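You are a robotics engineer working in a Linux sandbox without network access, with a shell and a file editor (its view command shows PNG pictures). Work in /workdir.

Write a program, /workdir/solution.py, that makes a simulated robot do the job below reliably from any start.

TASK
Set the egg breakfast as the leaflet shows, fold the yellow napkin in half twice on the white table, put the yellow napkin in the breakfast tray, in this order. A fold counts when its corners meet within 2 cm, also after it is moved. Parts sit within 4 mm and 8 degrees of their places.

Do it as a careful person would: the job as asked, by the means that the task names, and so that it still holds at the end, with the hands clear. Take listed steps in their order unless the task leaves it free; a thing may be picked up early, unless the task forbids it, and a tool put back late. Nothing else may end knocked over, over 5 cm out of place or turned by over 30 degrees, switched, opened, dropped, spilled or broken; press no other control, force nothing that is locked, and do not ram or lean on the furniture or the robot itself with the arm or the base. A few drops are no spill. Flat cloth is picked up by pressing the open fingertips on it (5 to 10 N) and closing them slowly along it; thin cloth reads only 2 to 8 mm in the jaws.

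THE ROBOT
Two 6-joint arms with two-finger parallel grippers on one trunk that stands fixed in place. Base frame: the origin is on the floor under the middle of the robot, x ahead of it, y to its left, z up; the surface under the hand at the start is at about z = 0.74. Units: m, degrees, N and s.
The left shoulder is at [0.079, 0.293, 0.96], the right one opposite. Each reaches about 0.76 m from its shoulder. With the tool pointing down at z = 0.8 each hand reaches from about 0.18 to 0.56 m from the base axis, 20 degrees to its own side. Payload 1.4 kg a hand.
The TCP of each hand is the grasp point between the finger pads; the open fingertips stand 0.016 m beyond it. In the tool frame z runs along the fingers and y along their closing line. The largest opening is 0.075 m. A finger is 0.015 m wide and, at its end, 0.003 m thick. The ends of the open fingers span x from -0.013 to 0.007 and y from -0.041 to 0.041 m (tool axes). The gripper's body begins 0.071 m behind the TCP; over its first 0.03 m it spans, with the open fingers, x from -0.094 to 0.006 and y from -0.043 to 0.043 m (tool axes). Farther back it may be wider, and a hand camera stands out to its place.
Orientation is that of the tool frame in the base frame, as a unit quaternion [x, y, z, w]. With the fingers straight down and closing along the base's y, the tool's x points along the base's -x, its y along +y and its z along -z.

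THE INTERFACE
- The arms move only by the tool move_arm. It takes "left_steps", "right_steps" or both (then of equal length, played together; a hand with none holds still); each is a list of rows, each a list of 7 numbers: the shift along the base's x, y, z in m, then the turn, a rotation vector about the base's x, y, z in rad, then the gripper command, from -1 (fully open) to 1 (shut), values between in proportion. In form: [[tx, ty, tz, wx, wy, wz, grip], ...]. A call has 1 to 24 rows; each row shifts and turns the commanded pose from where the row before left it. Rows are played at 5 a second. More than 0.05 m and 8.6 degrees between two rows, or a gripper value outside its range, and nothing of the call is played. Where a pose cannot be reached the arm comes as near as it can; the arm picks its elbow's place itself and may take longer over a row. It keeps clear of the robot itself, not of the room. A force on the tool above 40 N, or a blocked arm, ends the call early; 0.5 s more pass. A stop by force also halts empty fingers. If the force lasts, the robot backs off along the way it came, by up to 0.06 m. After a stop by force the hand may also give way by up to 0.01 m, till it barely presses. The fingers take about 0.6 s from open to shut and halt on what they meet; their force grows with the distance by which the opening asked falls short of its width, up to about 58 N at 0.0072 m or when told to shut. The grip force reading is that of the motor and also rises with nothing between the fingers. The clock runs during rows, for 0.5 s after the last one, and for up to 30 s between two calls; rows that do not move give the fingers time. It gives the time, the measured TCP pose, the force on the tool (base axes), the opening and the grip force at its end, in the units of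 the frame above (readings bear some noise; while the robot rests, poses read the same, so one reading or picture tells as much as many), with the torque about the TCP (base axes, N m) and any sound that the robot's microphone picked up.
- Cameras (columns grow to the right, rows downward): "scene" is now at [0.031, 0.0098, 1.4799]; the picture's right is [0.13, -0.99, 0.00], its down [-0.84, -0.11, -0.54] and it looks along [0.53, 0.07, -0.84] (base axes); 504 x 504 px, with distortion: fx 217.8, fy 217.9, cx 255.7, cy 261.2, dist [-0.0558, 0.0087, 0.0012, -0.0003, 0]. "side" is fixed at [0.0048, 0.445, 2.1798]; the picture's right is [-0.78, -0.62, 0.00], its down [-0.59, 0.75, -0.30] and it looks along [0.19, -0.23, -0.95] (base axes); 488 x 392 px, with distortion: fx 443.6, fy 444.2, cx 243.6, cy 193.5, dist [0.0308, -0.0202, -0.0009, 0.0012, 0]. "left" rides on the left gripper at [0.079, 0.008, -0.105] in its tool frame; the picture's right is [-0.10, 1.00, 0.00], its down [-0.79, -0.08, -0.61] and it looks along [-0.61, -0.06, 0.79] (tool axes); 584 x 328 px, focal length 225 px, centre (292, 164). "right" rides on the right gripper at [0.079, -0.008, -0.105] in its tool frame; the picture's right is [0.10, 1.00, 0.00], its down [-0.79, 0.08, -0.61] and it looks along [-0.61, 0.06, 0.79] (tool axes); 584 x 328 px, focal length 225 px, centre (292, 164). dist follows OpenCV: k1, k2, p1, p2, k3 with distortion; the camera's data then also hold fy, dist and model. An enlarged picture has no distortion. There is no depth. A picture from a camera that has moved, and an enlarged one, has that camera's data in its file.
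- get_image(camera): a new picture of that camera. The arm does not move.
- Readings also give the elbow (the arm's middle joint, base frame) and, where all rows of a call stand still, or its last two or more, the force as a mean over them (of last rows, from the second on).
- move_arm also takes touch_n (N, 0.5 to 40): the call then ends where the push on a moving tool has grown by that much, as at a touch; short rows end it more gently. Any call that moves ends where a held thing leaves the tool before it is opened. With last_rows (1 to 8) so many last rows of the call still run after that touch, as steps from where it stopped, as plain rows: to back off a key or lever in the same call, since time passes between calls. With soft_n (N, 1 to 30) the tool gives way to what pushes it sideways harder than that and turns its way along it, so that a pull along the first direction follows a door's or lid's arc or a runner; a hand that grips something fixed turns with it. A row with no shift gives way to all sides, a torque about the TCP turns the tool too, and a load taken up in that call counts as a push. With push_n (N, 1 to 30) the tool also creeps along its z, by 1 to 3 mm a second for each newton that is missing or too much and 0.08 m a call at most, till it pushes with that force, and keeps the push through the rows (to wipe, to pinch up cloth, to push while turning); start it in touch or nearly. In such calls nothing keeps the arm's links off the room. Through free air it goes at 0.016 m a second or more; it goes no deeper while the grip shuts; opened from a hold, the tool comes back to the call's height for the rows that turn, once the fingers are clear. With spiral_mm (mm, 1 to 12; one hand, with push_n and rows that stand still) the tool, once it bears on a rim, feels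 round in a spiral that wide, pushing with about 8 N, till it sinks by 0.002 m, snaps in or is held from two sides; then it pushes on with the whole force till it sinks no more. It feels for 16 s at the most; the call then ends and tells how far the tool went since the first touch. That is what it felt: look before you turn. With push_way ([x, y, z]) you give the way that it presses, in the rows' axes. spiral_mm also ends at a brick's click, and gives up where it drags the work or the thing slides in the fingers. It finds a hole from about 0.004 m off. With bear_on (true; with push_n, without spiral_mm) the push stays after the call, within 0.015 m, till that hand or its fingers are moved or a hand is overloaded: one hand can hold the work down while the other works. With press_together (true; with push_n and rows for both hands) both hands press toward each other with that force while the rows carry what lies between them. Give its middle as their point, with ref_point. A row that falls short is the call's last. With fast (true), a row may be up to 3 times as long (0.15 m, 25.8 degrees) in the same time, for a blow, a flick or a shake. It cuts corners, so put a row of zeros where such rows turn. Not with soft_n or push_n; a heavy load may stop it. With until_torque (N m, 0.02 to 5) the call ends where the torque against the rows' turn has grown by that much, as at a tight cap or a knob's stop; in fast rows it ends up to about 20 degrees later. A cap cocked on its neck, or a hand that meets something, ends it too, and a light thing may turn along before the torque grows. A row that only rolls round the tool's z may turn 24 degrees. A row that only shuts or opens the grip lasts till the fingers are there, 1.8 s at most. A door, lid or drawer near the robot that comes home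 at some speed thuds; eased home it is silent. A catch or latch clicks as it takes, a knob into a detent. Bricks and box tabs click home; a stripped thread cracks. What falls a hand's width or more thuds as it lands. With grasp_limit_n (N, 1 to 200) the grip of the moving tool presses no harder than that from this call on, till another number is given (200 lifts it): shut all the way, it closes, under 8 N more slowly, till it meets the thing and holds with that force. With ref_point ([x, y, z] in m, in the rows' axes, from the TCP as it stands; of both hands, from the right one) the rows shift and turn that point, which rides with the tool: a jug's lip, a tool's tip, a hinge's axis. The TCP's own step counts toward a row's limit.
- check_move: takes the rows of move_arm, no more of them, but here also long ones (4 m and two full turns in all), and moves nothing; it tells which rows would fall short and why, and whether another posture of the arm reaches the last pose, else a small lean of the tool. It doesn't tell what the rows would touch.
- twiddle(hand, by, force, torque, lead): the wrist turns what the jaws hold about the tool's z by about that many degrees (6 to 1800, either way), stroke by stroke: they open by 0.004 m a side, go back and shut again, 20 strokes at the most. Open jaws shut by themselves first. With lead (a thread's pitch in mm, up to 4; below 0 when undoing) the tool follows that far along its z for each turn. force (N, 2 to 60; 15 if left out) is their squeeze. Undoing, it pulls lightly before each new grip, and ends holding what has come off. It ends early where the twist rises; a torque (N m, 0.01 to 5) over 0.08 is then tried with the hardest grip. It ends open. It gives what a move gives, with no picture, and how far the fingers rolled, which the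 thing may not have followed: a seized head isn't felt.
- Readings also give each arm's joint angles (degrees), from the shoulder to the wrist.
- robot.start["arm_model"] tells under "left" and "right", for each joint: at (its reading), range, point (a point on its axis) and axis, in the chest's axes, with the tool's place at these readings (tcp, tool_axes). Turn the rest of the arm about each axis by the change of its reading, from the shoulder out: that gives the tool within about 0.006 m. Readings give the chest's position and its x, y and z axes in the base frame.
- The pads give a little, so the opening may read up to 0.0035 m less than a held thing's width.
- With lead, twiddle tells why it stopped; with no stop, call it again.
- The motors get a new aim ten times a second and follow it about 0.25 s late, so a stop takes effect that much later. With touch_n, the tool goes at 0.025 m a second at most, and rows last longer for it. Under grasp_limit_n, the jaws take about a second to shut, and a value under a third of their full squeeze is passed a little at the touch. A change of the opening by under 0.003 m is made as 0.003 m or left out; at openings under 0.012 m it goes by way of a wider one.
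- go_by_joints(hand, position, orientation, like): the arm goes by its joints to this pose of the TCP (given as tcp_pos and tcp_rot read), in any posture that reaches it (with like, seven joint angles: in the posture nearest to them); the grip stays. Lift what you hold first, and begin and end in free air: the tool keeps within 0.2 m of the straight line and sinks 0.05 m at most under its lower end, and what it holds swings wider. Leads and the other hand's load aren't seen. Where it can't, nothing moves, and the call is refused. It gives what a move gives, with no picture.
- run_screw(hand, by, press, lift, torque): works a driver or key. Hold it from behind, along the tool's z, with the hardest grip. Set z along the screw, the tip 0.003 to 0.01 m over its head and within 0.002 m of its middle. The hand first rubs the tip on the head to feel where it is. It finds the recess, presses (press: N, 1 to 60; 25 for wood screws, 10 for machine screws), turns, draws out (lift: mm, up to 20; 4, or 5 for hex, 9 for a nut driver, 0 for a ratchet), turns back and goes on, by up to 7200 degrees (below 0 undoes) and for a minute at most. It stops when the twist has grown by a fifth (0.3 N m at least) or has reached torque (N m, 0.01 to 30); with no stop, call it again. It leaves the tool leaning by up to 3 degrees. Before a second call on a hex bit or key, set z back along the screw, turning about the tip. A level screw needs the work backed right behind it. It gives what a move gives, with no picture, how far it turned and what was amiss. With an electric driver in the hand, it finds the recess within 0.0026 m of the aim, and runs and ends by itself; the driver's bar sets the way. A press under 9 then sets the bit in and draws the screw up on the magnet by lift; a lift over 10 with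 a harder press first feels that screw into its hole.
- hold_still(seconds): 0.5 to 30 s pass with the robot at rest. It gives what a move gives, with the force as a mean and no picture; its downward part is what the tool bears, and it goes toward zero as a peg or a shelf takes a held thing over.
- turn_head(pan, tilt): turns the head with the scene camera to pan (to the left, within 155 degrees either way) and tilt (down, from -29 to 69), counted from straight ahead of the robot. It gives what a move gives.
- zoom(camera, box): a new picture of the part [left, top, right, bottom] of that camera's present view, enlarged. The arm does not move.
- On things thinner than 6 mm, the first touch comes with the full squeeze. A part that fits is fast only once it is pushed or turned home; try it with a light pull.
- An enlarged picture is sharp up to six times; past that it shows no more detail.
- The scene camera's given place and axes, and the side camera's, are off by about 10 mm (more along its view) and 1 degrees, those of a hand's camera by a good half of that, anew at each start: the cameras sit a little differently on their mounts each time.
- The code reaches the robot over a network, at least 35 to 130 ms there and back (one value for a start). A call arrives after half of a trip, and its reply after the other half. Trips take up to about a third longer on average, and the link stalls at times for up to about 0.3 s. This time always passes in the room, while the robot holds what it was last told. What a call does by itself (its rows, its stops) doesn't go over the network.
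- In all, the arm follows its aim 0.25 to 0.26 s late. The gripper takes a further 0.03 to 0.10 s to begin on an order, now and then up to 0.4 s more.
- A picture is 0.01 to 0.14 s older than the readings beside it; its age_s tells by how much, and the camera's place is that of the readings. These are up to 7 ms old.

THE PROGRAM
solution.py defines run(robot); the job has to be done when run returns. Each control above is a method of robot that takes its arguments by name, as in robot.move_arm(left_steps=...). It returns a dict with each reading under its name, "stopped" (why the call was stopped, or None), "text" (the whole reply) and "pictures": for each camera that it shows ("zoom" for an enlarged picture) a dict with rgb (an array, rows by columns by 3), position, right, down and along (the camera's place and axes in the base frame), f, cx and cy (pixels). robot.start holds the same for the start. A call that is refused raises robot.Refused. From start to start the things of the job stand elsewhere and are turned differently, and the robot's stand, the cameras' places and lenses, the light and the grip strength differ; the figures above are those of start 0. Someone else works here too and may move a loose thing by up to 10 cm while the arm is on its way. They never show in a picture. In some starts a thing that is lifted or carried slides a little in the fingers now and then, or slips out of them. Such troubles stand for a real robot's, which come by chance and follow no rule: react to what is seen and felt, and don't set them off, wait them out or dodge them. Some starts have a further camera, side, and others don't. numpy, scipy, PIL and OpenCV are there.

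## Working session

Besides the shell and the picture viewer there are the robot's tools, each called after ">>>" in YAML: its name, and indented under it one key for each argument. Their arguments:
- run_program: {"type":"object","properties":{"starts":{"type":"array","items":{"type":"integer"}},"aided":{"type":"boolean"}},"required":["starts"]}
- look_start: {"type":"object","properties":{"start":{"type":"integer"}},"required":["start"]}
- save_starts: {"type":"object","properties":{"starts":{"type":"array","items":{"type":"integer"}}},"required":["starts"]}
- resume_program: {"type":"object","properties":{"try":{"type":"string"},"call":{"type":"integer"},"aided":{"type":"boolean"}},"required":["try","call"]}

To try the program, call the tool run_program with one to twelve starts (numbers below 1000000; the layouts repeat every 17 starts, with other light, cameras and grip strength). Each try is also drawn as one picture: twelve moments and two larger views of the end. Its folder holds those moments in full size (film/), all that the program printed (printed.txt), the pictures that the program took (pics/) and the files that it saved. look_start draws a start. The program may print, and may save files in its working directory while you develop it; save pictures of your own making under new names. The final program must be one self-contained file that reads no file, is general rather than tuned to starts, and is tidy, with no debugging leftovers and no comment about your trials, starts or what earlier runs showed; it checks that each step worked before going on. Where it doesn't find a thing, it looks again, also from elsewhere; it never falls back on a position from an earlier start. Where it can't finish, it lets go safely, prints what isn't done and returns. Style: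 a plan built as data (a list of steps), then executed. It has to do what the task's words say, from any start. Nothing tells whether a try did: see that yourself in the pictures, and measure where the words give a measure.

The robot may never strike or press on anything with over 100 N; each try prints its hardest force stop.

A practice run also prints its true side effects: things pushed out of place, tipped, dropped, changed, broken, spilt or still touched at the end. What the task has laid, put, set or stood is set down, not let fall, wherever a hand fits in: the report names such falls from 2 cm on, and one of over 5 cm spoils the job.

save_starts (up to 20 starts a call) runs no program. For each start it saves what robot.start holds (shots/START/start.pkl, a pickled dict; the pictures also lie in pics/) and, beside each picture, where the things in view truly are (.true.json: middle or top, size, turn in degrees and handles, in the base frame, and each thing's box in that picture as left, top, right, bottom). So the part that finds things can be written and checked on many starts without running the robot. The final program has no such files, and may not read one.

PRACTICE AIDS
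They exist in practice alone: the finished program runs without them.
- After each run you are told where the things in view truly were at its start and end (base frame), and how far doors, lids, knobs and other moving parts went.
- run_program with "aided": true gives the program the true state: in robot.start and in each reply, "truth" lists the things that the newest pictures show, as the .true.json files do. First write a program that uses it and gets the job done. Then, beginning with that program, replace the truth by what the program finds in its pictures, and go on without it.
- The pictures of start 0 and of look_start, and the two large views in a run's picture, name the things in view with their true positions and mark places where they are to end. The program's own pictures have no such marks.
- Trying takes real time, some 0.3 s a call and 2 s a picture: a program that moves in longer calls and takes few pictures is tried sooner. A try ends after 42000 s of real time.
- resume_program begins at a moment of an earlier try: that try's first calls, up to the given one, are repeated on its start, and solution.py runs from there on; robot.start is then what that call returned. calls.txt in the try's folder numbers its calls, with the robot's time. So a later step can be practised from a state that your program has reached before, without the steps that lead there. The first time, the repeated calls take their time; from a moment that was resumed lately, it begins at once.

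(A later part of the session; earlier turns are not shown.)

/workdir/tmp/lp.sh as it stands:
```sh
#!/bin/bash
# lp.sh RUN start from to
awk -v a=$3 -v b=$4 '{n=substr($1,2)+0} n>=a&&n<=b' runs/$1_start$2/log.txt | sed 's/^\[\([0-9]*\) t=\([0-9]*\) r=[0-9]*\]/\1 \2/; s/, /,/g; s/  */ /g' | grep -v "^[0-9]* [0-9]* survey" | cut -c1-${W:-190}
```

```bash
cd /workdir; cat src/p8*.py
```

```text
# ---------------------------------------------------------------- setting the parts

class Part(Thing):
    """A thing to be set, with the grip force that it bears and its seat.

    It is `placed` while it rests in the seat, and `sits` if it does so properly.  `home` is a flat spot that it has left.
    """

    def __init__(self, name, shape, squeeze, seat):
        super().__init__(shape, None)
        self.name, self.squeeze, self.seat = name, squeeze, seat
        self.doubt, self.home, self.placed, self.sits, self.mistakes = None, None, False, False, []


class Route:
    """The way into a seat.

    The soft arm cannot hit a snug ring or a slot, so the part's low edge is dipped in and drawn against the wall.
    Each stage has its number of rows, the part's lean towards that wall (degrees), how far the part stays back from it
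    and above the seat (mm), the pull towards the wall and the push down (N).  Each try has its shift towards the wall,
    and the height above the seat at which the part counts as in (mm).
    """

    def __init__(self, stages, tries):
        self.stages, self.tries = stages, np.array(tries) * MM


RING = Route([(0, 8, 6, 13, 0, 0), (4, 8, 6, 2, 0, 0), (3, 8, 0, 2, 0, 0.5), (2, 8, 0, 2, 1.8, 0.5), (6, 0, 0, 0, 1.8, 0.5),
              (2, 0, 0, 0, 1, 1.5)], [(0, 2.6), (-2.5, 3.1), (2.5, 3.6), (-1, 4.1)])
BOWL = Route([(0, 0, 0, 11, 0, 0), (5, 0, 0, 0, 0, 0), (2, 0, 0, 0, 0, 2)], [(0, 3.5), (0, 6), (0, 8)])
SLOT = Route([(0, 0, 3, 14, 0, 0), (5, 0, 3, 2, 0, 0), (4, 0, -2, 1, 0.8, 0.2), (2, 0, -2, 1, 1.4, 0.5), (2, 0, 0, 0, 0.8, 1.2)],
             [(0, 3.4), (2.5, 3.6), (-2.5, 3.9), (1, 4.2)])


class Seat:
    """A place in the tray's frame, which covers a part up to the height `hidden`, and the route into it."""

    def __init__(self, T, route, hidden=-1.0):
        self.pose, self.route, self.hidden = T, route, hidden


def hover(T):
    """The pose from which the hand looks at a thing, and goes straight to its grip at T."""
    return shifted(T, 25 * MM * Z - 35 * MM * T[:3, 2])


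def tilts_by(angles, ways=6):
    """Rotation vectors that tip a thing by some angles to all sides, and the one that doesn't."""
    return np.array([0 * X] + [angle * DEG * level(2 * np.pi * k / ways) for angle in angles for k in range(ways)])


def apparent(shift, ray):
    """The length of a shift, with its part along a camera's ray counting less, as that is seen less well."""
    return norm(shift - 0.6 * (shift @ unit(ray)) * unit(ray))


class Setter:
    """Finds the parts, and sets them in the tray with the right hand."""

    def __init__(self, cell, parts):
        self.cell, self.body, self.belief, self.arm = cell, cell.body, cell.belief, cell.body.right
        self.parts, self.views = parts, []
        self.origin = self.anchor = None
        cell.things += parts

    # ---- seeing from afar

    def veiled(self, picture, part=None):
        """The picture without what covers a part or, with no part, without the parts that don't sit in the tray."""
        picture = picture.copy()
        for other in self.parts:
            if other.pose is not None and other is not part:
                if not other.sits if part is None else (norm(other.middle - picture.eye) < norm(part.middle - picture.eye) and
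                                                        norm(other.middle[:2] - part.middle[:2]) > 0.015):
                    picture.block(other.surface, 1.5 * MM * picture.scale(other.middle))
        return picture

    def see_tray(self, arm, pictures, within):
        """Learns from pictures of the tray and of what sits in it, and corrects their poses by it."""
        load = [(Sunk(part.shape, part.seat.hidden), part.seat.pose) for part in self.parts if part.sits]
        fit = self.belief.see_tray(arm, [self.veiled(picture) for picture in pictures], within, load)
        if fit:
            for picture in pictures:
                picture.pose = self.belief.tray @ inv(fit.pose) @ picture.pose
            for part in self.parts:
                part.pose = self.belief.tray @ part.seat.pose if part.sits else part.pose
        return fit

    def overview(self):
        """The head's picture of the tray, with the arms out of the way."""
        self.withdraw()
        self.cell.park(*self.body.arms)
        self.belief.loosen_tray(3 * MM)
        for _ in range(2):
            picture = self.cell.tray_picture(self.belief.tray)
            if self.see_tray(None, [picture], 12 * MM):
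                return picture
            self.cell.find_tray()
        raise Trouble('the tray is not where it was')

    def survey(self):
        """Finds the tray and the loose parts anew, and looks farther afield for those not found."""
        tray, self.views = self.overview(), []
        for part in self.parts:
            part.pose, part.placed = part.pose if part.sits else None, part.sits
        for pictures in self.outlooks(tray):
            self.views += pictures
            if self.search(pictures):
                break

    def outlooks(self, tray):
        """Sets of pictures: the tray and the place to its right, the rest of the table, then views from the hand."""
        x, y = self.belief.tray[:2, 3]
        yield [tray, self.belief.look(None, box(x - 0.19, x + 0.2, y - 0.53, y - 0.11, TABLE, TABLE + 0.05))]
        yield [self.belief.look(None, box(0.2, 0.75, y + side, y + side + 0.45)) for side in (-0.85, -0.3, 0.08)]
        for turn in (-25, 0, 30):
            R = pointing(turn * DEG, 35 * DEG)
            self.cell.travel({self.arm: pose(self.arm.base * [1, 1, 0] + 0.42 * level(turn * DEG) + (SAFE + 0.06) * Z, R)})
            yield [self.belief.look(self.arm)]

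    def view_of(self, part):
        """The picture from afar that shows a part best."""
        return max(self.views, key=lambda p: p.shows(p.project(part.surface)).mean() ** 4 * p.scale(part.middle))

    def search(self, pictures):
        """Looks all over the pictures for the parts that are lost, clearest first.  Tells whether all are found."""
        lost, finds = [part for part in self.parts if part.pose is None], []
        nearest = self.belief.tray[0, 3] - TRAY.HALF[1] - 0.06
        for picture in pictures:
            white = self.cell.whites['scene'] if picture is self.views[0] else picture.white()
            for shape in {part.shape for part in lost}:
                alike = [part for part in lost if part.shape is shape]
                fits = [appraise(picture, white, shape, self.belief.tray @ part.seat.pose, spread(3 * MM, 8 * DEG)) for part in alike]
                for fit in fits + scan(picture, white, shape, nearest):
                    middle = apply(fit.pose, shape.middle)
                    mistakes = sum(norm(middle - place) < 0.025 for part in alike for place in part.mistakes)
                    finds.append((fit.score * 0.7 ** mistakes, middle, fit.pose, alike))
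        for score, middle, T, alike in sorted(finds, key=first, reverse=True):
            part = next((part for part in alike if part.pose is None), None)
            if part and score > 0.28 and all(other.pose is None or other.distance(middle) > 4 * MM for other in self.parts):
                part.pose, part.doubt = T, None
        return all(part.pose is not None for part in lost)

    # ---- seeing from the hand

    def close_up(self, points, margin):
        """An enlarged picture from the hand that holds the points with a margin."""
        return self.belief.look(self.arm, lattice(points[::5], box(*[-margin, margin] * 3)))

    def inspect(self, part):
        """Finds a part that was seen from afar again, in the stance that both cameras bear out."""
        picture = self.veiled(self.close_up(part.surface, 22 * MM), part)
        scene, shape, middle = self.view_of(part), part.shape, part.middle
        guesses = [part.pose] + [held_at(middle, T[:3, :3], shape.middle) for T in shape.stances() if shape is not SPOON]
        afar = [Fit(shape, [scene], T, resting_doubt(shape, T, 5 * MM), 4 * MM, middle) for T in guesses]
        afar = afar[:2] + sorted(afar[2:], key=lambda fit: -fit.support)[:4 if isinstance(shape, Egg) else 2]
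        wide = spread(np.array([8, 8, 5]) * MM, 0.5 * DEG)
        near = [seek(picture, shape, fit.pose, fit.covariance + wide, middle, 26 * MM) for fit in afar]
        scores = [0.5 * a.support + b.support - (a.strain + b.strain) / 300 + 0.06 * upright(b.pose) for a, b in zip(afar, near)]
        fit = near[int(np.argmax(scores))]
        if fit.support < 0.35 or fit.count < 25:
            part.mistakes.append(middle)
            raise Trouble(f'the {part.name} is not where it was seen')
        part.pose, part.doubt = fit.pose, fit.covariance

    def follow(self, part):
        """Fits a resting part anew, after the hand has moved."""
        shape = Sunk(part.shape, part.seat.hidden) if part.placed else part.shape
        picture = self.veiled(self.close_up(part.surface, 14 * MM), part)
        across = unit(np.cross(part.middle - picture.eye, Z))
        ways = across, unit(np.cross(across, part.middle - picture.eye))
        fit = likelier(lambda reach: seek(picture, shape, part.pose, part.doubt + spread(reach / 2, 0.4 * DEG),
                                          part.middle, reach, ways), 5 * MM, 16 * MM)
        if fit.support < 0.3:
            raise Trouble(f'the {part.name} is not where it should be')
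        part.pose, part.doubt = fit.pose, fit.covariance

    def seat_view(self, part):
        """A close-up of a part and its seat's surroundings, and the correction that the tray gives to its pose."""
        floor = box(-0.022, 0.022, -0.022, 0.022) + self.site(part) * [1, 1, 0]
        whole, picture = self.belief.look(self.arm), self.close_up(np.vstack([part.surface, floor.repeat(5, 0)]), 12 * MM)
        before = picture.pose
        for within in (10 * MM, 30 * MM):
            if self.see_tray(self.arm, [whole, picture], within):
                return self.veiled(picture, part), picture.pose @ inv(before)
            self.belief.loosen_tray(5 * MM)
        raise Trouble('the tray is not where it was')

    def sight(self, part):
        """Sees how the part lies in the fingers, where it may have slid, and where that puts it over the tray."""
        arm, shape = self.arm, part.shape
        if not self.holds(part):
            raise Trouble(f'the {part.name} has slipped out')
        tool, part.pose = arm.pose, arm.pose @ arm.load.pose
        picture, correction = self.seat_view(part)
        tool = correction @ tool
        pad, axis = apply(tool, 9 * MM * Z), tool[:3, 1]
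        across = unit(np.cross(axis, pad - picture.eye))
        frame = np.c_[across, axis, np.cross(across, axis)]

        def fitted(slid):
            doubt = spread(np.array([1.5, 0.6, 1]) * MM, 0.6 * DEG, frame)
            if not slid:
                return Fit(shape, [picture], tool @ self.anchor, doubt, 4 * MM, pad)
            swing = 0 if isinstance(shape, Egg) else 7 * DEG
            doubt = doubt + spread(np.array([3, 0, 1.5]) * MM, [DEG, swing, DEG], frame) + spread(shape.width / 6 * Z, 0)
            turns = np.unique(np.arange(-2, 3) * 1.7 * swing)[:, None] * axis
            return seek(picture, shape, tool @ self.anchor, doubt, pad, 0.4 * shape.width + 2 * MM, frame.T[::2], turns)

        fit = likelier(fitted, False, True)
        if fit.support < 0.2:
            raise Trouble(f'the {part.name} does not show in the fingers')
        arm.load.pose, part.pose = inv(tool) @ fit.pose, fit.pose
        if norm(fit.x * [1, 1, 1, 0.04, 0.04, 0.04]) > 3.5 * MM:
            self.anchor = arm.load.pose

    def check(self, part):
        """Sees how a part has come to rest in its seat: from the hand and, unless a ring holds it, from the head."""
        part.pose, part.placed = self.belief.tray @ part.seat.pose, True
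        pictures, tray = [self.seat_view(part)[0]], self.belief.tray
        if part.seat.route is not RING:
            pictures.append(self.veiled(self.overview(), part))
            pictures[0].pose = self.belief.tray @ inv(tray) @ pictures[0].pose
        part.sits = self.judge(part, pictures) < (0.72 if part.seat.route is BOWL else 0.88)

    def judge(self, part, pictures):
        """Fits a part in its seat, and tells how much of the leeway of 4 mm and 8 degrees it clearly takes up."""
        shape, seat, T = part.shape, part.seat, self.belief.tray @ part.seat.pose
        doubt, pivot, turns = spread(np.array([2.5, 2.5, 2]) * MM, np.array([8, 2, 3]) * DEG, T), shape.middle, tilts_by([])
        if seat.route is BOWL:
            doubt, pivot, turns = spread(0.6 * MM, 15 * DEG), shape.BALL, tilts_by([11, 23, 36])
        elif seat.route is RING:
            doubt, pivot, turns = spread(2 * MM, 8 * DEG), 0 * X, tilts_by([11, 25])
        seen, pivot = Sunk(shape, seat.hidden), apply(T, pivot)

        def fitted(askew):
            starts = [seek(picture, seen, T, doubt, pivot, 3 * np.sqrt(doubt[0, 0]), turns=turns).x
                      for picture in pictures] if askew else [np.zeros(6)]
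            return max((Fit(seen, pictures, T, doubt, 2.5 * MM, pivot, x) for x in starts), key=lambda fit: fit.support)

        fit = likelier(fitted, False, True)
        if fit.support < 0.22:
            raise Trouble(f'the {part.name} has not stayed where it was put')
        part.pose, part.doubt = fit.pose, fit.covariance
        shift = max(apparent(part.middle - apply(T, shape.middle), part.middle - picture.eye) for picture in pictures)
        tilt = norm(between(part.pose[:3, shape.AXIS], T[:3, shape.AXIS]))
        return max(shift / (4 * MM), tilt / (8 * DEG)) - max(0, 0.7 - fit.support)

    def holds(self, part):
        return -5 * MM < self.arm.gap - part.shape.width < 3 * MM

    # ---- planning

    def site(self, part):
        return (self.belief.tray @ part.seat.pose)[:3, 3]

    def opening(self, part):
        return part.shape.width + 14 * MM

    def wall(self, part, place):
        """The way to the wall that guides a part: a ring's near side, or the slot's side towards the tray's bed."""
        return -self.belief.tray[:3, 1] if part.seat.route is SLOT else unit((self.arm.base - place) * [1, 1, 0])

    def staged(self, part, place, stage):
        """The motion that takes a part from a place to a stage of its route there, and the force at that stage."""
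        _, lean, back, height, pull, push = stage
        way = self.wall(part, place)
        x = np.r_[(height * Z - back * way) * MM, lean * DEG * np.cross(Z, way)]
        return nudge(x, place + 0.4 * part.shape.width * way), pull * way - push * Z

    def rating(self, part, U, place, seating, bound=np.inf):
        """The cost of the tool's pose U for a part at a place, where it may be about to be seated."""
        arm = self.arm
        if U[2, 2] > -0.3 or arm.margin(U) < 1.5 * DEG:
            return np.inf
        poses = [U, hover(U)] + ([self.staged(part, place, part.seat.route.stages[1])[0] @ U] if seating else [])
        margin, q = min(map(arm.margin, poses + [shifted(U, 0.03 * Z)])), arm.inverse(U)
        cost = (max(0, 12 * DEG - margin) / (4 * DEG)) ** 2 + (max(0, 22 * MM - arm.slack(U)) / (5 * MM)) ** 2
        cost += (q[4] / (40 * DEG)) ** 2 + (q[5] / (70 * DEG)) ** 2
        if margin < 1.5 * DEG or cost > bound:
            return np.inf
        cups = [other for other in self.parts if other.shape is CUP and other.sits and norm(other.middle[:2] - place[:2]) < 0.022]
        centres, radii = arm.spheres(U, part.shape.width)
        room = min([self.cell.clearance(arm, P, self.opening(part), [part] + cups, part.shape is SPOON, loaded=False)
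                    for P in poses + [blend(U, poses[1], 0.3)]] + [arm.guard(P) - 5 * MM for P in poses] +
                   [3 * (cup.distance(centres) - radii).min() for cup in cups])
        return cost + (max(0, 9 * MM - room) / (2.5 * MM)) ** 2 + 20 * max(0, -room / MM) if room > -4 * MM else np.inf

    def reach(self, part, hold, turns, seating):
        """The cost and the best pose of the tool that has this hold on a part in one of some poses."""
        best = np.inf, None
        for T, cost in turns:
            if cost < best[0]:
                cost += self.rating(part, T @ hold, T[:3, 3], seating, best[0] - cost)
                best = min(best, (cost, T @ hold), key=first)
        return best

    def seatings(self, part):
        return part.shape.turns(self.belief.tray @ part.seat.pose, part.seat.route is not RING)

    def ways(self, part, turns, seating=False, only=None):
        """For each hold, what reach gives, with the hold's own cost shared between picking and placing."""
        ways = []
        for k, (hold, own) in enumerate(part.shape.holds()):
            cost, U = self.reach(part, hold, turns, seating) if only is None or only[k][1] is not None else (np.inf, None)
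            ways.append((cost + own / 2, U, seating))
        return ways

    def stops(self, part):
        """Poses in which a part can be left for a while on a free, flat spot: upright ones first."""
        base, shape = self.arm.base, part.shape
        bed = lattice([-0.045 * X, 0.045 * X], [-0.04 * Y, 0.04 * Y]) + TRAY.BED
        spots = [spot for spot in [*apply(self.belief.tray, bed), *(other.home for other in self.parts if other.home is not None)]
                 if all(other is part or other.pose is None or other.distance(spot + 0.02 * Z) > 0.04 for other in self.parts)]
        spots = sorted(spots, key=lambda spot: abs(norm((spot - base)[:2]) - 0.35))[:3]
        standing = [pose(spot) for spot in spots if shape in (CUP, SALT, PEPPER)]
        return standing + [shifted(shape.lying(heading(spot - base) + turn * DEG), spot) for turn in (0, -50, 50, -95, 95) for spot in spots]

    def plan(self, part, direct):
        """The tool's poses for picking and placing a part, and whether that is in its seat.

        A part that can't be brought to its seat in one grip is first put down elsewhere, turned a better way.
        """
        def cheapest(picks, ends):
            return min(((a[0] + b[0], a[1]) + b[1:] for a, b in zip(picks, ends)), key=first)

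        picks, ends = self.ways(part, part.shape.turns(part.pose, False)), direct
        for stop in self.stops(part):
            if cheapest(picks, ends)[0] < 45:
                break
            later = 15 + cheapest(self.ways(part, part.shape.turns(stop, False), only=ends), ends)[0]
            if later < cheapest(picks, ends)[0]:
                places = self.ways(part, part.shape.turns(stop, True))
                ends = [min(end, (cost + later, U, False), key=first) for end, (cost, U, _) in zip(ends, places)]
        if cheapest(picks, ends)[0] == np.inf:
            raise Trouble(f'there is no way to grip the {part.name}')
        return cheapest(picks, ends)[1:]

    # ---- doing

    def pick(self, part):
        """Takes a part, and returns the tool's pose for placing it and whether that is in its seat."""
        arm, body, direct = self.arm, self.body, self.ways(part, self.seatings(part), True)
        grip, *end = self.plan(part, direct)
        for k in range(3):
            above = hover(grip)
            if norm(arm.target[:3, 3] - above[:3, 3]) > 0.025 or norm(rotvec(above @ inv(arm.target))) > 25 * DEG:
                self.withdraw()
                self.cell.travel({arm: self.raised(above, 0.03)}, {arm: self.opening(part)})
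                body.move({arm: arm.line(above, 0.09)}, rest=1)
            elif k:
                break
            (self.inspect if part.doubt is None else self.follow)(part)
            grip, *end = self.plan(part, direct)
        spot = apply(inv(grip) @ part.pose, part.shape.waist)
        path = arm.line(hover(grip), 0.08) + arm.line(blend(grip, hover(grip), 0.2), 0.07, hover(grip))
        body.move({arm: path}, {arm: [self.opening(part)]}, rest=1)
        for k in range(4):
            self.follow(part)
            grip = held_at(apply(part.pose, part.shape.waist), self.square(part, grip), spot)
            if k == 3 or norm(grip[:3, 3] - arm.pose[:3, 3]) < (1.8 + 0.6 * k) * MM:
                break
            body.adjust(arm, grip, free=part.shape is not SPOON)
        held, self.origin = inv(arm.pose) @ part.pose, (arm.pose, part.surface[:, 2].min())
        body.grip(arm, 0, 2, grasp_limit_n=part.squeeze)
        if not self.holds(part):
            raise Trouble(f'the {part.name} is not in the fingers')
        self.anchor = shifted(held, -apply(held, part.shape.waist)[1] * Y)
        if part.home is None and part.seat.route is RING and upright(part.pose):
            part.home = part.pose[:3, 3]
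        arm.load, part.placed = Thing(part.shape, self.anchor), False
        return end

    def square(self, part, T):
        """The tool's rotation, corrected so that the closing line lies across the part's axis."""
        axis = part.pose[:3, part.shape.AXIS]
        return rot(between(T[:3, 1], unit(T[:3, 1] - (T[:3, 1] @ axis) * axis))) @ T[:3, :3]

    def raised(self, T, by):
        """A pose that much higher, drawn back as far as it takes to stay in reach."""
        back = unit((self.arm.base - T[:3, 3]) * [1, 1, 0])
        options = [shifted(T, by * Z + step * back) for step in np.arange(0, 0.05, 0.01)]
        return next((U for U in options if self.arm.margin(U) > 2 * DEG), T)

    def withdraw(self):
        """Lifts the hand clear of the things if it is down among them."""
        arm = self.arm
        if arm.target[2, 3] < SAFE - 0.03:
            self.body.move({arm: arm.line(self.raised(arm.target, SAFE - 0.02 - arm.target[2, 3]), 0.1)})

    def carry(self, part, T):
        """Carries the part to the tool pose T, no higher than it takes to pass all else."""
        arm, routes = self.arm, []
        for height in (0.05, 0.07, 0.09, 0.11, 0.13):
            lifts = [max(TABLE + height - apply(U, arm.load.surface)[:, 2].min(), least)
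                     for U, least in ((arm.target, 0.025), (T, 0.008))]
            start, end = self.raised(arm.target, lifts[0]), self.raised(T, lifts[1])
            swing = [self.raised(U, max(0, min(start[2, 3], end[2, 3]) - U[2, 3])) for U in arm.sweep(end, 0.14, start=start)]
            room = min(min(self.cell.clearance(arm, U, part.shape.width, [part], litter=0.012), arm.guard(U) + 12 * MM) for U in swing)
            routes.append((room, arm.line(start, 0.07) + swing + arm.line(T, 0.08, end)))
            if room > 24 * MM:
                break
        self.body.move({arm: max(routes, key=first)[1]}, rest=1)

    def seated(self, part, aim):
        """The tool's pose that takes the part from where it was just seen to an aim."""
        shift, turn = part.shape.miss(part.pose, self.belief.tray @ aim)
        return nudge(np.r_[shift, turn], apply(part.pose, part.shape.waist * (part.shape is SPOON))) @ self.arm.pose

    def bring(self, part, T):
        """Carries the part over its seat, where the tool is to have the pose T, and returns the part's aim."""
        goal, _ = min(self.seatings(part), key=lambda way: norm(part.shape.miss(T @ self.arm.load.pose, way[0])[1]) / DEG + way[1] / 10)
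        aim = inv(self.belief.tray) @ goal
        self.carry(part, shifted(self.staged(part, self.site(part), part.seat.route.stages[0])[0] @ T, 11 * MM * Z))
        self.sight(part)
        return aim

    def insert(self, part, aim, bias):
        """Lines the part up while the hand's camera watches it and the seat, then takes it along the seat's route.

        The route is shifted towards the guiding wall by the bias.  Returns how far the part has stayed above the aim.
        """
        arm, stages, site = self.arm, part.seat.route.stages, self.site(part)
        start, _ = self.staged(part, site, stages[0])
        for k in range(4):
            self.body.adjust(arm, start @ self.seated(part, aim))
            self.sight(part)
            miss = motion(start @ self.seated(part, aim) @ inv(arm.pose), part.pose[:3, 3])
            if norm(miss[:3] * [1, 1, 0.5]) < (3 + 0.5 * k) * MM and norm(miss[3:]) < 3 * DEG:
                break
        home, path, pushes = shifted(self.seated(part, aim), bias * self.wall(part, site)), [arm.pose], [np.zeros(3)]
        for stage in stages[1:]:
            (offset, push), shares = self.staged(part, self.site(part), stage), np.arange(1, stage[0] + 1) / stage[0]
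            path += [blend(path[-1], offset @ home, share) for share in shares]
            pushes += [pushes[-1] + share * (push - pushes[-1]) for share in shares]
        arm.goal, seen = arm.q, inv(arm.pose) @ part.pose
        self.body.move({arm: path[1:]}, pushes=pushes[1:], free=False)
        self.belief.loosen_tray(1.5 * MM)
        return -part.shape.miss(arm.pose @ seen, self.belief.tray @ aim)[0][2]

    def place(self, part, T):
        """Puts the part in its seat, lets go and looks at the result."""
        arm, aim = self.arm, self.bring(part, T)
        if self.rating(part, self.seated(part, aim), self.site(part), True) == np.inf:
            _, T = self.reach(part, inv(arm.load.pose), self.seatings(part), True)
            if T is None:
                raise Trouble(f'the {part.name} lies badly in the fingers')
            aim = self.bring(part, T)
        for bias, height in part.seat.route.tries:
            if self.insert(part, aim, bias) < height:
                self.let_go()
                return self.check(part)
            self.body.adjust(arm, shifted(arm.pose, 20 * MM * Z), free=False)
            self.sight(part)
        raise Trouble(f'the {part.name} does not go into its place')

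    def lay(self, part, T):
        """Puts the part down on a flat spot, with the tool at T."""
        self.carry(part, shifted(T, 12 * MM * Z))
        self.body.adjust(self.arm, T, speed=0.02, free=False)
        self.let_go()
        part.pose = None

    def let_go(self):
        """Eases off the arm, opens the fingers and draws back."""
        arm = self.arm
        arm.goal, arm.way = arm.q, np.zeros(6)
        self.body.move({arm: [arm.pose] * 4}, {arm: np.linspace(arm.gap, arm.gap + 11 * MM, 5)[[0, 1, 2, 4]]}, free=False)
        arm.load, arm.goal = None, arm.q
        up = shifted(arm.pose, 0.012 * Z)
        away = hover(arm.pose) if arm.margin(hover(arm.pose)) > 0 else self.raised(up, 0.02)
        self.body.move({arm: arm.line(up, 0.04) + arm.line(away, 0.07, up)}, rest=1, free=False)

    def give_up(self, part):
        """Frees the hand after a trouble: what it still holds is put back where it was taken."""
        with suppress(Trouble):
            if self.arm.load and self.holds(part):
                T, floor = self.origin
                self.lay(part, shifted(T, (floor - apply(T, self.arm.load.surface)[:, 2].min()) * Z))
        if self.arm.opening == 0:
            self.let_go()
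        part.pose, part.placed, part.sits = None, False, False

    def attempt(self, part):
        """Brings a part one grip nearer to its seat."""
        if part.pose is None:
            self.survey()
        if part.pose is None:
            raise Trouble(f'the {part.name} is not to be seen')
        T, seating = self.pick(part)
        (self.place if seating else self.lay)(part, T)

    def set(self, part):
        """Brings a part into its seat, whatever way it lies."""
        for _ in range(9):
            try:
                self.attempt(part)
            except Trouble:
                self.give_up(part)
            if part.sits:
                return
        raise Trouble(f'the {part.name} is not in its place')

    def review(self):
        """Looks from the head whether the parts still sit; the eggs stand for their cups."""
        picture = self.overview()
        for part in self.parts:
            if part.sits and part.shape is not CUP:
                try:
                    part.sits = self.judge(part, [self.veiled(picture, part)]) < 1
                except Trouble:
                    self.give_up(part)
```

```bash
cd /workdir; cat src/p3*.py | sed -n 1,302p; cat src/p6*.py
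```

```text
# ---------------------------------------------------------------- the shapes of the things

def facing(edges, eye, up=Z):
    """Turns edges of a face round if the camera sees that face from behind."""
    return edges if (eye - edges[0, :3]) @ up > 0 else backwards(edges)


def rectangle(x0, x1, y0, y1, z, step):
    corners = np.array([[x0, y0, z], [x1, y0, z], [x1, y1, z], [x0, y1, z]])
    return [segment(a, b, max(2, int(norm(b - a) / step))) for a, b in zip(corners, np.roll(corners, -1, 0))]


def held_at(point, R, spot):
    """The tool pose with rotation R that has a spot of the tool frame at a point."""
    return pose(point - R @ spot, R)


class Tray:
    """The breakfast tray: y runs towards its row of rings, and z from its underside."""
    HALF, HEIGHT, FLOOR, WALL = np.array([120, 172]) * MM, 22 * MM, 6 * MM, 8 * MM
    RING_Y, RING_TOP, RING_WALL, ROUND, SEAM = 133.8 * MM, 12 * MM, 4 * MM, 2 * MM, 6.6 * MM
    RINGS = [(-84 * MM, 19.7 * MM), (-27 * MM, 16.7 * MM), (27 * MM, 16.7 * MM), (84 * MM, 19.7 * MM)]
    FITTINGS = np.array([[0, 50, 0, 112, 56, 14], [19, 68, 0, 25, 90, 21], [0, 110, 0, 108, 158, 12]]) * MM
    BLOCKS = np.array([[-111, 111, 49.5, 54.3], [17.6, 26, 68, 89], [-26, -17.6, 68, 89]]) * MM
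    BED = np.array([0, -57, 6]) * MM

    def distances(self, points):
        """How far points lie from the tray's walls and fittings, and over its floor."""
        folded = np.c_[np.abs(points[:, 0]), points[:, 1:]]
        out = (np.abs(points[:, :2]) - self.HALF).max(1)
        wall = np.hypot(np.maximum(np.abs(out + self.WALL / 2) - self.WALL / 2, 0), np.maximum(points[:, 2] - self.HEIGHT, 0))
        fittings = outside(folded[:, None], self.FITTINGS[:, :3], self.FITTINGS[:, 3:]).min(1)
        return np.minimum(wall, fittings), np.where(out < 0, points[:, 2] - self.FLOOR, 1)

    def edges(self, eye, f):
        (w, l), outline = self.HALF, []
        for side in rectangle(-w, w, -l, l, 0, 6 * MM):
            out = unit(np.cross(side[0, 3:], Z))
            beyond = (eye - side[0, :3]) @ out
            if beyond < 0:
                grazed = unit((eye[2] - self.HEIGHT) * out - beyond * Z)
                side[:, :3] += self.HEIGHT * Z + self.ROUND * (grazed - out - Z)
            outline.append(side[1:-1])
        tops, feet = [], rectangle(-w + self.WALL, w - self.WALL, -l + self.WALL, l - self.WALL, self.SEAM, 3 * MM)
        for x, radius in self.RINGS:
            centre = np.array([x, self.RING_Y, self.RING_TOP])
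            tops += [circle(centre, radius + self.RING_WALL, 40), backwards(circle(centre, radius, 36))]
        for x0, x1, y0, y1 in self.BLOCKS:
            feet += map(backwards, rectangle(x0, x1, y0, y1, self.SEAM, 3 * MM))
        feet = np.vstack(feet)
        feet = feet[(np.cross(Z, unit(feet[:, 3:])) * unit(eye - feet[:, :3])).sum(1) > 0.2]
        inner = np.vstack(tops + [feet])
        rays = eye - inner[:, :3]
        at_rim = inner[:, :3] + rays * (self.HEIGHT - inner[:, 2:3]) / rays[:, 2:]
        in_sight = (np.abs(at_rim[:, :2]) < self.HALF - self.WALL - MM).all(1)
        resolved = f * self.RING_WALL * rays[:, 2] / (rays ** 2).sum(1) > 2.2
        return [(np.vstack(outline), wood_edge), (inner[in_sight & resolved], lit_edge)]


class Turned:
    """A body of revolution about z, given by the radii and heights (mm) of its profile from the foot up.

    It is gripped at the height `waist`, and its axis is `lie` degrees from upright when it lies.  `colour` tells
    which tints belong to its side between the heights `skin`, and `lines` are circles that show on it.
    """
    AXIS, PAD = 2, np.array([0, 0, 8]) * MM

    def __init__(self, profile, waist, lie, colour, skin, lines=()):
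        self.r, self.h = np.array(profile, float).T * MM
        self.radius, self.height, self.width = self.r.max(), self.h[-1], 2 * self.r.max()
        self.middle, self.waist = self.height / 2 * Z, waist * MM * Z
        self.lie, self.colour, self.skin, self.lines = lie * DEG, colour, np.linspace(*skin, 4) * MM, lines
        lengths = np.r_[0, np.cumsum(np.hypot(np.diff(self.r), np.diff(self.h)))]
        s = np.linspace(0, lengths[-1], 1 + int(lengths[-1] / (1.5 * MM)))
        r, h = np.interp(s, lengths, self.r), np.interp(s, lengths, self.h)
        self.side = np.c_[r[1:] + r[:-1], h[1:] + h[:-1]] / 2, unit(np.c_[np.diff(h), -np.diff(r)])
        self.surface = np.vstack([circle(h * Z, r, 16)[:, :3] for r, h in zip(np.r_[r[::3], r[-1]], np.r_[h[::3], h[-1]])])

    def core(self, eye):
        """Some points of the side that faces the eye."""
        return np.array([np.interp(h, self.h, self.r) * level(heading(eye) + a) + h * Z
                         for h in self.skin for a in (-0.6, 0, 0.6)])

    def lying(self, turn):
        """Its pose when it lies over the origin with its top towards a heading."""
        R = rot(turn * Z) @ rot(self.lie * Y)
        return pose(-R @ self.middle * [1, 1, 0] - (self.surface @ R[2]).min() * Z, R)

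    def stances(self):
        """The ways it may rest over the origin: upright, or lying with its top to any side."""
        return [pose()] + [self.lying(turn) for turn in np.arange(12) * np.pi / 6]

    def holds(self):
        """Poses of the tool that grips it, in its own frame, each with a cost."""
        tilts = np.array([0, 10, 20, 28, 35, 41, 46, 51, 56, 61, 68, 75, 82, 90, 100, 115, 130, -55, -70, -90]) * DEG
        return [(held_at(self.waist, pointing(0, tilt), self.PAD), min(abs(tilt - 0.5) / 0.3, 2) ** 2) for tilt in tilts]

    def tips(self):
        """The motions by which it may be tipped when it is let go upright, each with a cost."""
        return [(nudge(np.r_[0, 0, 0, tip * DEG * Y], self.r[0] * X), (tip / 7) ** 2) for tip in (0, 10, 19)]

    def turns(self, T, loosely):
        """The poses that are as good as T, or if it is put down loosely nearly so, each with a cost."""
        axis = T[:3, 2]
        R = rot(heading(axis) * Z) @ rot(np.arccos(np.clip(axis[2], -1, 1)) * Y)
        tips = self.tips() if loosely and axis[2] > 0.8 else [(pose(), 0)]
        return [(pose(T[:3, 3], R @ rot(spin * DEG * Z)) @ tip, cost) for tip, cost in tips for spin in range(0, 360, 12)]

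    def miss(self, T, goal):
        """The shift and the turn about the foot that take it from T to a pose as good as the goal."""
        return goal[:3, 3] - T[:3, 3], between(T[:3, 2], goal[:3, 2])

    def distance(self, points):
        """Roughly how far the points lie outside the body."""
        z = points[..., 2]
        out = np.hypot(points[..., 0], points[..., 1]) - np.interp(z, self.h, self.r)
        over = np.maximum(-z, z - self.height)
        return np.where((out > 0) & (over > 0), np.hypot(out, over), np.maximum(out, over))

    def clear(self, edges, eye, steps):
        rays = unit(edges[:, :3] - eye)
        return self.distance(edges[:, None, :3] + steps[:, None] * rays[:, None]).min(1) > -0.12 * MM

    def outline(self, eye):
        (r, h), (nr, nh) = self.side[0].T, self.side[1].T
        cosine = (r - nh * (eye[2] - h) / np.maximum(nr, 1e-3)) / max(np.hypot(eye[0], eye[1]), 1e-6)
        r, h, nr, nh, cosine = (v[np.abs(cosine) < 1] for v in (r, h, nr, nh, cosine))
        found = [facing(circle(h * Z, r, 60), eye) for r, h in zip(self.r, self.h) if r > 0.45 * self.radius]
        for sign in (-1, 1):
            angle = heading(eye) + sign * np.arccos(cosine)
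            out = np.c_[np.cos(angle), np.sin(angle), 0 * angle]
            points = out * r[:, None] + h[:, None] * Z
            found.append(np.c_[points, 1.5 * MM * unit(np.cross(eye - points, out * nr[:, None] + nh[:, None] * Z))])
        found = np.vstack(found)
        steps = np.array([0.7, 1.5, 3, 6, 10, 15, 21, 28, 36]) * MM
        return found[self.clear(found, eye, np.r_[-steps, steps])]

    def edges(self, eye, f):
        sets = [(self.outline(eye), any_edge)]
        for r, h in self.lines:
            line = circle(h * MM * Z, r * MM, 48)
            sets.append((line[self.clear(line, eye, -np.array([1, 3, 8, 20]) * MM)], any_edge))
        return sets


class Egg(Turned):
    """In a cup it turns about the point BALL."""
    PAD, BALL = np.array([1, 0, 10]) * MM, 21 * MM * Z

    def __init__(self, colour):
        a = np.linspace(-np.pi / 2, np.pi / 2, 61)
        r = np.cos(a) * (1 - 0.112 * np.sin(a) + 0.072 * np.sin(a) ** 3)
        super().__init__(np.c_[21.1 * r / r.max(), 28.5 * (1 + np.sin(a))], 26, 88, colour, (26, 52))

    def stances(self):
        """In a ring it may also rest tipped."""
        tipped = [rot(tip * DEG * level(turn)) for tip, n in ((25, 5), (55, 7), (180, 1)) for turn in np.arange(n) * 2 * np.pi / n]
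        return super().stances() + [held_at(0.028 * Z, R, self.middle) for R in tipped]

    def tips(self):
        """It stays tipped in a cup, and is then gripped again."""
        return [(nudge(np.r_[0, 0, 0, tip * DEG * Y], self.BALL), tip and 25 + tip / 2) for tip in (0, 12, 25, 38)]

    def outline(self, eye):
        """Points spread evenly round the outline, found as the hull of the surface seen from the eye."""
        view = unit(eye - self.middle)
        across = unit(np.cross(view, Z + 1e-3 * X))
        angles = np.arange(64) * np.pi / 32
        ways = np.cos(angles)[:, None] * across + np.sin(angles)[:, None] * np.cross(view, across)
        normals = unit(ways + view * self.radius / norm(eye - self.middle))
        level = np.hypot(normals[:, 0], normals[:, 1])
        k = (level[:, None] * self.r + normals[:, 2:] * self.h).argmax(1)
        points = np.c_[unit(normals[:, :2]) * self.r[k, None], self.h[k]]
        return np.c_[points, 2.3 * MM * unit(np.cross(eye - points, normals))]


class Spoon:
    """The egg spoon: x runs from its middle towards the bowl, and z from the handle's underside."""
    END, NECK, HALF, ROUND = -56.5 * MM, 24.4 * MM, np.array([0, 5.05, 2.15]) * MM, 1.5 * MM
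    BOWL, BOWL_HALF = np.array([40.9, 0, 5.7]) * MM, np.array([15.6, 11.7, 1]) * MM
    AXIS, width, radius, middle, waist = 0, 10 * MM, 12 * MM, 2.5 * MM * Z, 2.5 * MM * Z

    def __init__(self, colour):
        self.colour = colour
        self.rim = circle(np.zeros(3), 1, 40) * np.tile(self.BOWL_HALF, 2) + np.r_[self.BOWL, 0, 0, 0]
        self.surface = np.vstack([self.rim[::4, :3]] + [box(x, x + 20 * MM, -5 * MM, 5 * MM, 0, 5 * MM)
                                                        for x in (self.END, -10 * MM)])

    def core(self, eye):
        return np.array([[x, 0, 5] for x in (-48, -32, -16, 0, 16, 34, 46)]) * MM

    def lying(self, turn):
        return pose(rotation=rot(turn * Z))

    def stances(self):
        return [self.lying(turn) for turn in np.arange(72) * 5 * DEG]

    def holds(self):
        return [(held_at(self.waist, pointing(yaw, tilt * DEG), np.array([1, 0, depth]) * MM), (tilt / 25) ** 2 + cost)
                for yaw in (0, np.pi) for tilt in (-24, -12, 0, 12, 24) for depth, cost in ((11.5, 0), (14, 6))]

    def turns(self, T, loosely):
        """It is set down rolled about its handle, with one edge first, and then settles flat."""
        rolls, best, scale = ([14, 21, 27, 33, 39], 25, 4) if loosely else ([0, -12, 12], 0, 2)
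        edge = -4 * MM * Y if loosely else self.waist
        return [(T @ nudge(np.r_[0, 0, 0, roll * DEG * X], edge), ((roll - best) / scale) ** 2) for roll in rolls]

    def miss(self, T, goal):
        return apply(goal, self.waist) - apply(T, self.waist), rotvec(goal @ inv(T))

    def distance(self, points):
        return np.minimum(outside(points, [self.END, -self.HALF[1], 0], [self.NECK, self.HALF[1], 2 * self.HALF[2]]),
                          outside(points, self.BOWL * X - self.BOWL_HALF, self.BOWL + self.BOWL_HALF))

    def edges(self, eye, f):
        found = [self.rim[(self.rim[:, 0] > self.NECK + 5 * MM)]]
        for way in (X, -X):
            out = unit(np.cross(way, eye - self.middle))
            at = self.middle + np.sign(out) * (self.HALF - self.ROUND) * [0, 1, 1] + self.ROUND * out
            ends = [at + (self.END + 2 * MM) * X, at + (self.NECK - 2 * MM) * X]
            found.append(segment(*ends[::int(way[0])], 32))
        top = self.END * X + (self.middle + np.sign(eye[0] - self.END) * (self.HALF - 0.5 * MM) * Z)
        found.append(segment(top + 3 * MM * Y, top - 3 * MM * Y, 4))
        return [(np.vstack(found), golden_edge)]


class Backdrop:
    """The leaning wall behind which the leaflet stands."""

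    def distance(self, points):
        return 0.2 * points[..., 2] - points[..., 0]


class Sunk:
    """A shape of which only the part above a height can be seen."""

    def __init__(self, shape, depth):
        self.shape, self.depth = shape, depth
        self.middle, self.distance = shape.middle, shape.distance

    def edges(self, eye, f):
        return [(edges[edges[:, 2] > self.depth], detector) for edges, detector in self.shape.edges(eye, f)]


class Laden:
    """The tray together with the shapes that sit in it, each given with its pose there."""

    def __init__(self, load):
        self.load = load

    def edges(self, eye, f):
        sets = []
        for shape, T in [(TRAY, pose()), *self.load]:
            for edges, detector in shape.edges(apply(inv(T), eye), f):
                edges = np.c_[apply(T, edges[:, :3]), edges[:, 3:] @ T[:3, :3].T]
                for other, U in self.load:
                    if other is not shape:
                        rays = unit(eye - edges[:, :3])
                        nearest = ((apply(U, other.middle) - edges[:, :3]) * rays).sum(1)
                        steps = np.maximum(nearest[:, None] + np.arange(-32, 33, 4) * MM, 3 * MM)
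                        edges = edges[other.distance(apply(inv(U), edges[:, None, :3] + steps[..., None] * rays[:, None])).min(1) > MM]
                sets.append((edges, detector))
        return sets


TRAY = Tray()
CUP = Turned([(19.1, 0), (19.1, 6.5), (8.5, 10.5), (8.5, 15.8), (15.2, 21.4), (22.4, 31.3), (23.6, 40.5), (22.8, 41.5)],
             36, 84, is_blue, (14, 38), [(19.8, 41.5)])
SALT, PEPPER = (Turned([(r - 0.1, 0), (r, 0.2), (r, 48.4), (12, 54.7)], 36, 90, colour, (10, 36), [(r, 42.2), (12, 54.7)])
                for r, colour in ((15.85, is_pale), (15.7, is_dark)))
BROWN_EGG, WHITE_EGG = Egg(is_brown), Egg(is_ivory)
SPOON = Spoon(is_golden)


class Fingers:
    """The outline of the fingers as the hand's own camera sees it, in the tool frame."""
    BACK = np.array([[6, 2.66, 15.5], [5.4, 7.58, -9.8], [5.6, 22.03, -45]]) * MM
    FRONT = np.array([[-6.8, -0.3, 13], [-41, 2.2, -20]]) * MM
    HULL = np.array([[7, 0, 16], [7, 3, 16], [-5, 0, 16], [-13, 0, 8], [-42, 0, -20], [7, 7.6, -10]]) * MM
    ROOT = np.array([[7, 0, -10], [7, 7.6, -10], [-32, 0, -10], [7, 23, -45], [7, 0, -70], [7, 25, -70],
                     [-94, 0, -60], [-94, 23, -70], [-42, 0, -20]]) * MM
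    PALM = box(-94, 7, -44, 44, -100, -61) * MM

    def __init__(self, gap):
        self.gap = gap

    def both(self, points):
        return [(points + self.gap / 2 * Y) * [1, side, 1] for side in (-1, 1)]

    def hulls(self):
        return self.both(self.HULL) + self.both(self.ROOT) + [self.PALM]

    def edges(self, eye, f):
        found = []
        for side, (tip, knee, root), front in zip((-1, 1), self.both(self.BACK), self.both(self.FRONT)):
            end = np.array([6 * MM, side * (self.gap / 2 + 1.5 * MM), 16 * MM])
            edges = np.vstack([segment(root, knee, 18)[3:-1], segment(knee, tip, 10)[1:-1],
                               segment(end + side * 0.5 * MM * Y, end - side * 0.5 * MM * Y, 3), segment(*front, 14)])
            found.append(edges if side > 0 else backwards(edges))
        return [(np.vstack(found), dark_edge)]


# ---------------------------------------------------------------- finding things anywhere in a picture

def tray_guess(picture):
    """The pose, but for a half turn, of the patch of wood that is most like the tray."""
    cell = 4 * MM
    xs, ys = np.arange(0.1, 0.9, cell), np.arange(-0.7, 0.7, cell)
    pixels = picture.project(lattice(xs[:, None] * X + (TABLE + 0.01) * Z, ys[:, None] * Y)).reshape(len(xs), -1, 2)
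    wood = (is_wood(sample(picture.channels, pixels) - picture.white()) & picture.shows(pixels)).astype(np.float32)
    steps = np.arange(-60, 61)[:, None] * cell
    offsets, found = lattice(steps * X, steps * Y), []
    for turn in np.arange(0, np.pi, 4 * DEG):
        out = (np.abs(offsets @ rot(turn * Z))[:, :2] - TRAY.HALF).max(1).reshape(len(steps), -1)
        stencil = (out < 0) / (out < 0).sum() - (np.abs(out - 0.012) < 0.012) / (np.abs(out - 0.012) < 0.012).sum()
        _, score, _, (j, i) = cv2.minMaxLoc(cv2.filter2D(wood, -1, stencil, borderType=cv2.BORDER_CONSTANT))
        found.append((score, xs[i], ys[j], turn))
    score, x, y, turn = max(found)
    return pose([x, y, TABLE], rot(turn * Z)) if score > 0.4 else None


def colour_share(picture, white, shape, T, shifts=np.zeros((1, 3))):
    """How much of a shape's side has its colour, for each of some shifts."""
    pixels = picture.project(apply(T, shape.core(apply(inv(T), picture.eye))) + shifts[:, None])
    shown = picture.shows(pixels)
    return (shape.colour(sample(picture.channels, pixels) - white) & shown).sum(1) / np.maximum(shown.sum(1), 5)


def upright(T):
    return T[2, 2] > 0.99


def resting_doubt(shape, T, shift=3 * MM):
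    """How far from a stance a thing may rest."""
    return spread(shift, (np.array([0.8, 0.8, 4]) if upright(T) else 12) * DEG)


def scan(picture, white, shape, nearest):
    """Scored fits of a shape at its likeliest places on the table, from x = nearest on."""
    grain, tile = 3 * MM, 0.12
    steps = np.arange(-tile / 2, tile / 2, grain)[:, None]
    shifts = lattice(steps * X, steps * Y)
    busy = cv2.blur(np.minimum(any_edge(np.hypot(*picture.slopes(1))), 4), (21, 21))
    peaks = []
    for centre in lattice(np.arange(nearest + tile / 2, 0.8, tile)[:, None] * X, np.arange(-0.84, 0.5, tile)[:, None] * Y):
        centre = centre + (TABLE + 3 * MM) * Z
        pixels = picture.project(centre + shape.middle + shifts)[None]
        likely = picture.shows(pixels) & shape.colour(sample(picture.channels, pixels) - white)
        near = shifts[(likely & (sample(busy, pixels) > 0.08))[0]]
        for stance in shape.stances() if len(near) else ():
            T = shifted(stance, centre)
            share = colour_share(picture, white, shape, T, near)
            left = near[share > 0.6]
            if len(left):
                score = match(picture, shape, T, left, grain, 6) * share[share > 0.6]
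                for _ in range(2):
                    best = left[score.argmax()]
                    peaks.append((score.max() * (1 if upright(T) else 0.9), shifted(T, best)))
                    score[np.linalg.norm(left - best, axis=1) < 0.025] = 0
    found = []
    for score, T in sorted(peaks, key=lambda peak: -peak[0]):
        if len(found) < 6 and all(norm(apply(T, shape.middle) - apply(U, shape.middle)) > 0.025 for _, U in found):
            found.append((score, T))
    return [appraise(picture, white, shape, T, resting_doubt(shape, T)) for _, T in found]


def appraise(picture, white, shape, T, doubt):
    """Fits a shape near T, and scores the result by its outline and its colour."""
    fit = Fit(shape, [picture], T, doubt, 4 * MM, apply(T, shape.middle))
    outline = match(picture, shape, fit.pose, np.zeros((1, 3)), 1.5 * MM, 6)[0]
    fit.score = float(outline * colour_share(picture, white, shape, fit.pose)[0])
    return fit
```

```bash
cd /workdir; W=170 tmp/lp.sh 036 263 60 110 | head -50; ls runs/036_start263/pics | tr '\n' ' ' | cut -c1-1500; cat tmp/pw.py | head -20; cat tmp/pv.py | head -20
```

```text
63 117 judge egg cu 0.14 [-0.1,-0.3,0.8,-0.5,-0.0,-0.0] [-1.2,0.3,0.2] 0 27
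63 117 check [0.9] T0.71 err[1.1,-0.6,0.6] tilt 1/0 
63 117 RESULT egg cup True [-1.2,0.3,0.2] 0 27 tray [0.489,-0.029]
63 117 == salt shaker
67 123 inspect [0.55,0.55,0.31,0.28] err[2.3,-3.3,0.6] tilt 1/0 
69 127 follow [0.56,0.57] err[2.9,-1.4,-0.2] tilt 1/0 tool[1.8,-0.7,21.3]
71 128 follow [0.32,0.36] err[2.0,-2.6,-0.1] tilt 2/0 tool[-0.3,-1.1,7.0]
72 130 picked gap 30.9 tilt 42 q [8,38,108,-11,2,1] place q [26,64,57,15,6,-3] 
73 133 !! move_arm stopped in row 9 (right hand): the held thing left the tool; the commanded pose is now the measured one
73 133 TROUBLE a move was stopped: stopped in row 9 (right hand): the held thing left the tool; the commanded pose is now the measured one ([259.3,-58.4,-13.3],90,74)
75 136 == salt shaker
86 160 inspect [0.45,0.46,0.43,0.3] err[0.7,-1.1,0.7] tilt 97/90 
88 164 follow [0.34,0.36] err[0.1,-1.9,1.4] tilt 97/90 tool[-8.5,-1.7,15.3]
90 165 follow [0.43,0.42] err[-0.7,-1.0,1.2] tilt 96/90 tool[-2.4,1.7,8.3]
92 166 follow [0.47,0.43] err[-1.1,-0.4,-0.1] tilt 96/90 tool[1.1,-0.1,9.0]
93 168 picked gap 31.1 tilt 19 q [16,66,56,55,-19,-48] place q [-18,28,149,-48,46,-29] VIA
98 182 RESULT salt shaker False [307.6,-161.3,-1.3] 164 128 tray [0.489,-0.029]
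98 182 == salt shaker
105 207 inspect [0.34,0.22,0.32,0.23] err[4.6,6.5,-12.3] tilt 86/164 
105 207 TROUBLE the salt shaker is not where it was seen ([307.6,-161.3,-1.3],164,128)
105 207 == salt shaker
000_left.json 000_left.png 000_right.json 000_right.png 000_scene.json 000_scene.png 000_side.json 000_side.png 004_zoom.json 004_zoom.png 005_zoom.json 005_zoom.png 006_zoom.json 006_zoom.png 007_zoom.json 007_zoom.png 011_right.json 011_right.png 014_right.json 014_right.png 016_right.json 016_right.png 019_zoom.json 019_zoom.png 020_zoom.json 020_zoom.png 024_zoom.json 024_zoom.png 026_zoom.json 026_zoom.png 029_zoom.json 029_zoom.png 034_right.json 034_right.png 035_zoom.json 035_zoom.png 038_right.json 038_right.png 039_zoom.json 039_zoom.png 041_right.json 041_right.png 042_zoom.json 042_zoom.png 047_right.json 047_right.png 048_zoom.json 048_zoom.png 054_zoom.json 054_zoom.png 056_zoom.json 056_zoom.png 058_zoom.json 058_zoom.png 064_right.json 064_right.png 065_zoom.json 065_zoom.png 068_right.json 068_right.png 069_zoom.json 069_zoom.png 071_right.json 071_right.png 072_zoom.json 072_zoom.png 077_right.json 077_right.png 078_zoom.json 078_zoom.png 083_zoom.json 083_zoom.png 086_zoom.json 086_zoom.png 088_zoom.json 088_zoom.png 096_zoom.json 096_zoom.png 097_zoom.json 097_zoom.png 098_zoom.json 098_zoom.png 099_zoom.json 099_zoom.png 100_zoom.json 100_zoom.png 103_right.json 103_right.png 107_zoom.json 107_zoom.png 109_zoom.json 109_zoom.png 111_zoom.json 111_zoom.png 113_zoom.json 113_zoom.png 124_zoom.json 124_zoom.png 125_zoom.json 125_zoom.png 129_zoom.json 129_zoom.png 132_zoom.json 132_zoom.png 133_zoom.json 133_zoom.png 137_zoom.json 137_zoom.png 140_zoom.json 
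# view in-hand pictures with anchor (green), result (red), blocked (dim): pw.py cols scale RUNDIR:call...
import sys; sys.path.insert(0,'/workdir/tmp'); sys.path.insert(0,'/workdir/src')
from pv import *
def fingers(p,e):
    fg=Fingers(e['gap'])
    for q in fg.hulls(): p.block(apply(e['tool'],q),3*p.f/225)
if __name__=='__main__':
    ims=[]; runs={}
    for a in sys.argv[4:]:
        s,c=a.split(':'); r=runs.setdefault(s,None) or Run(f'runs/{sys.argv[1]}_start{s}'); runs[s]=r
        e=r.by[min(r.by,key=lambda k:abs(k-int(c)))]; p=r.pic(e); im=p.rgb.copy()
        if e['hand']: fingers(p,e); im[p.blocked>0]=im[p.blocked>0]*.6+[0,0,60]
        if e.get('part'):
            if e['load0'] is not None: im=dots(p,SH[e['part']],e['tool']@e['anchor'],1,(0,255,0),im)
            if e.get('traypose') is not None:
                p.pose=e['after']@inv(e['traypose'])@p.pose; im=dots(p,TRAY,e['after'],1,(0,255,255),im)
            if e['result'] is not None: im=dots(p,SH[e['part']],e['result'],1,(255,0,0),im)
        cv2.putText(im,f"{s} {e['call']} {e['label'][:12]}",(3,14),0,.5,(0,255,0),1); ims.append(im)
    grid(ims,int(sys.argv[2]),scale=float(sys.argv[3]))
# view in-hand pictures of a parts run: pv.py RUNDIR cols scale call...
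import sys; sys.path.insert(0,'/workdir/src')
from off import *
SH={'egg cup':CUP,'salt shaker':SALT,'pepper shaker':PEPPER,'brown boiled egg':BROWN_EGG,'white boiled egg':WHITE_EGG,'wooden egg spoon':SPOON}
class Run:
    def __init__(s,d):
        s.R=Replay(d); s.data=pickle.load(open(d+'/data.pkl','rb')); s.by={e['call']:e for e in s.data}
    def pic(s,e):
        p=Picture(next(iter(s.R.reply(e['call'])['pictures'].values()))); p.pose=e['camera']; return p
if __name__=='__main__':
    r=Run(sys.argv[1]); ims=[]
    for c in map(int,sys.argv[4:]):
        e=r.by[min(r.by,key=lambda k:abs(k-c))]; p=r.pic(e); im=p.rgb.copy()
        if e.get('result') is not None: im=dots(p,SH[e['part']],e['result'],1,(255,0,0),im)
        cv2.putText(im,f"{e['call']} {e['label'][:12]}",(3,14),0,.5,(0,255,0),1); ims.append(im)
    grid(ims,int(sys.argv[2]),scale=float(sys.argv[3]))
```

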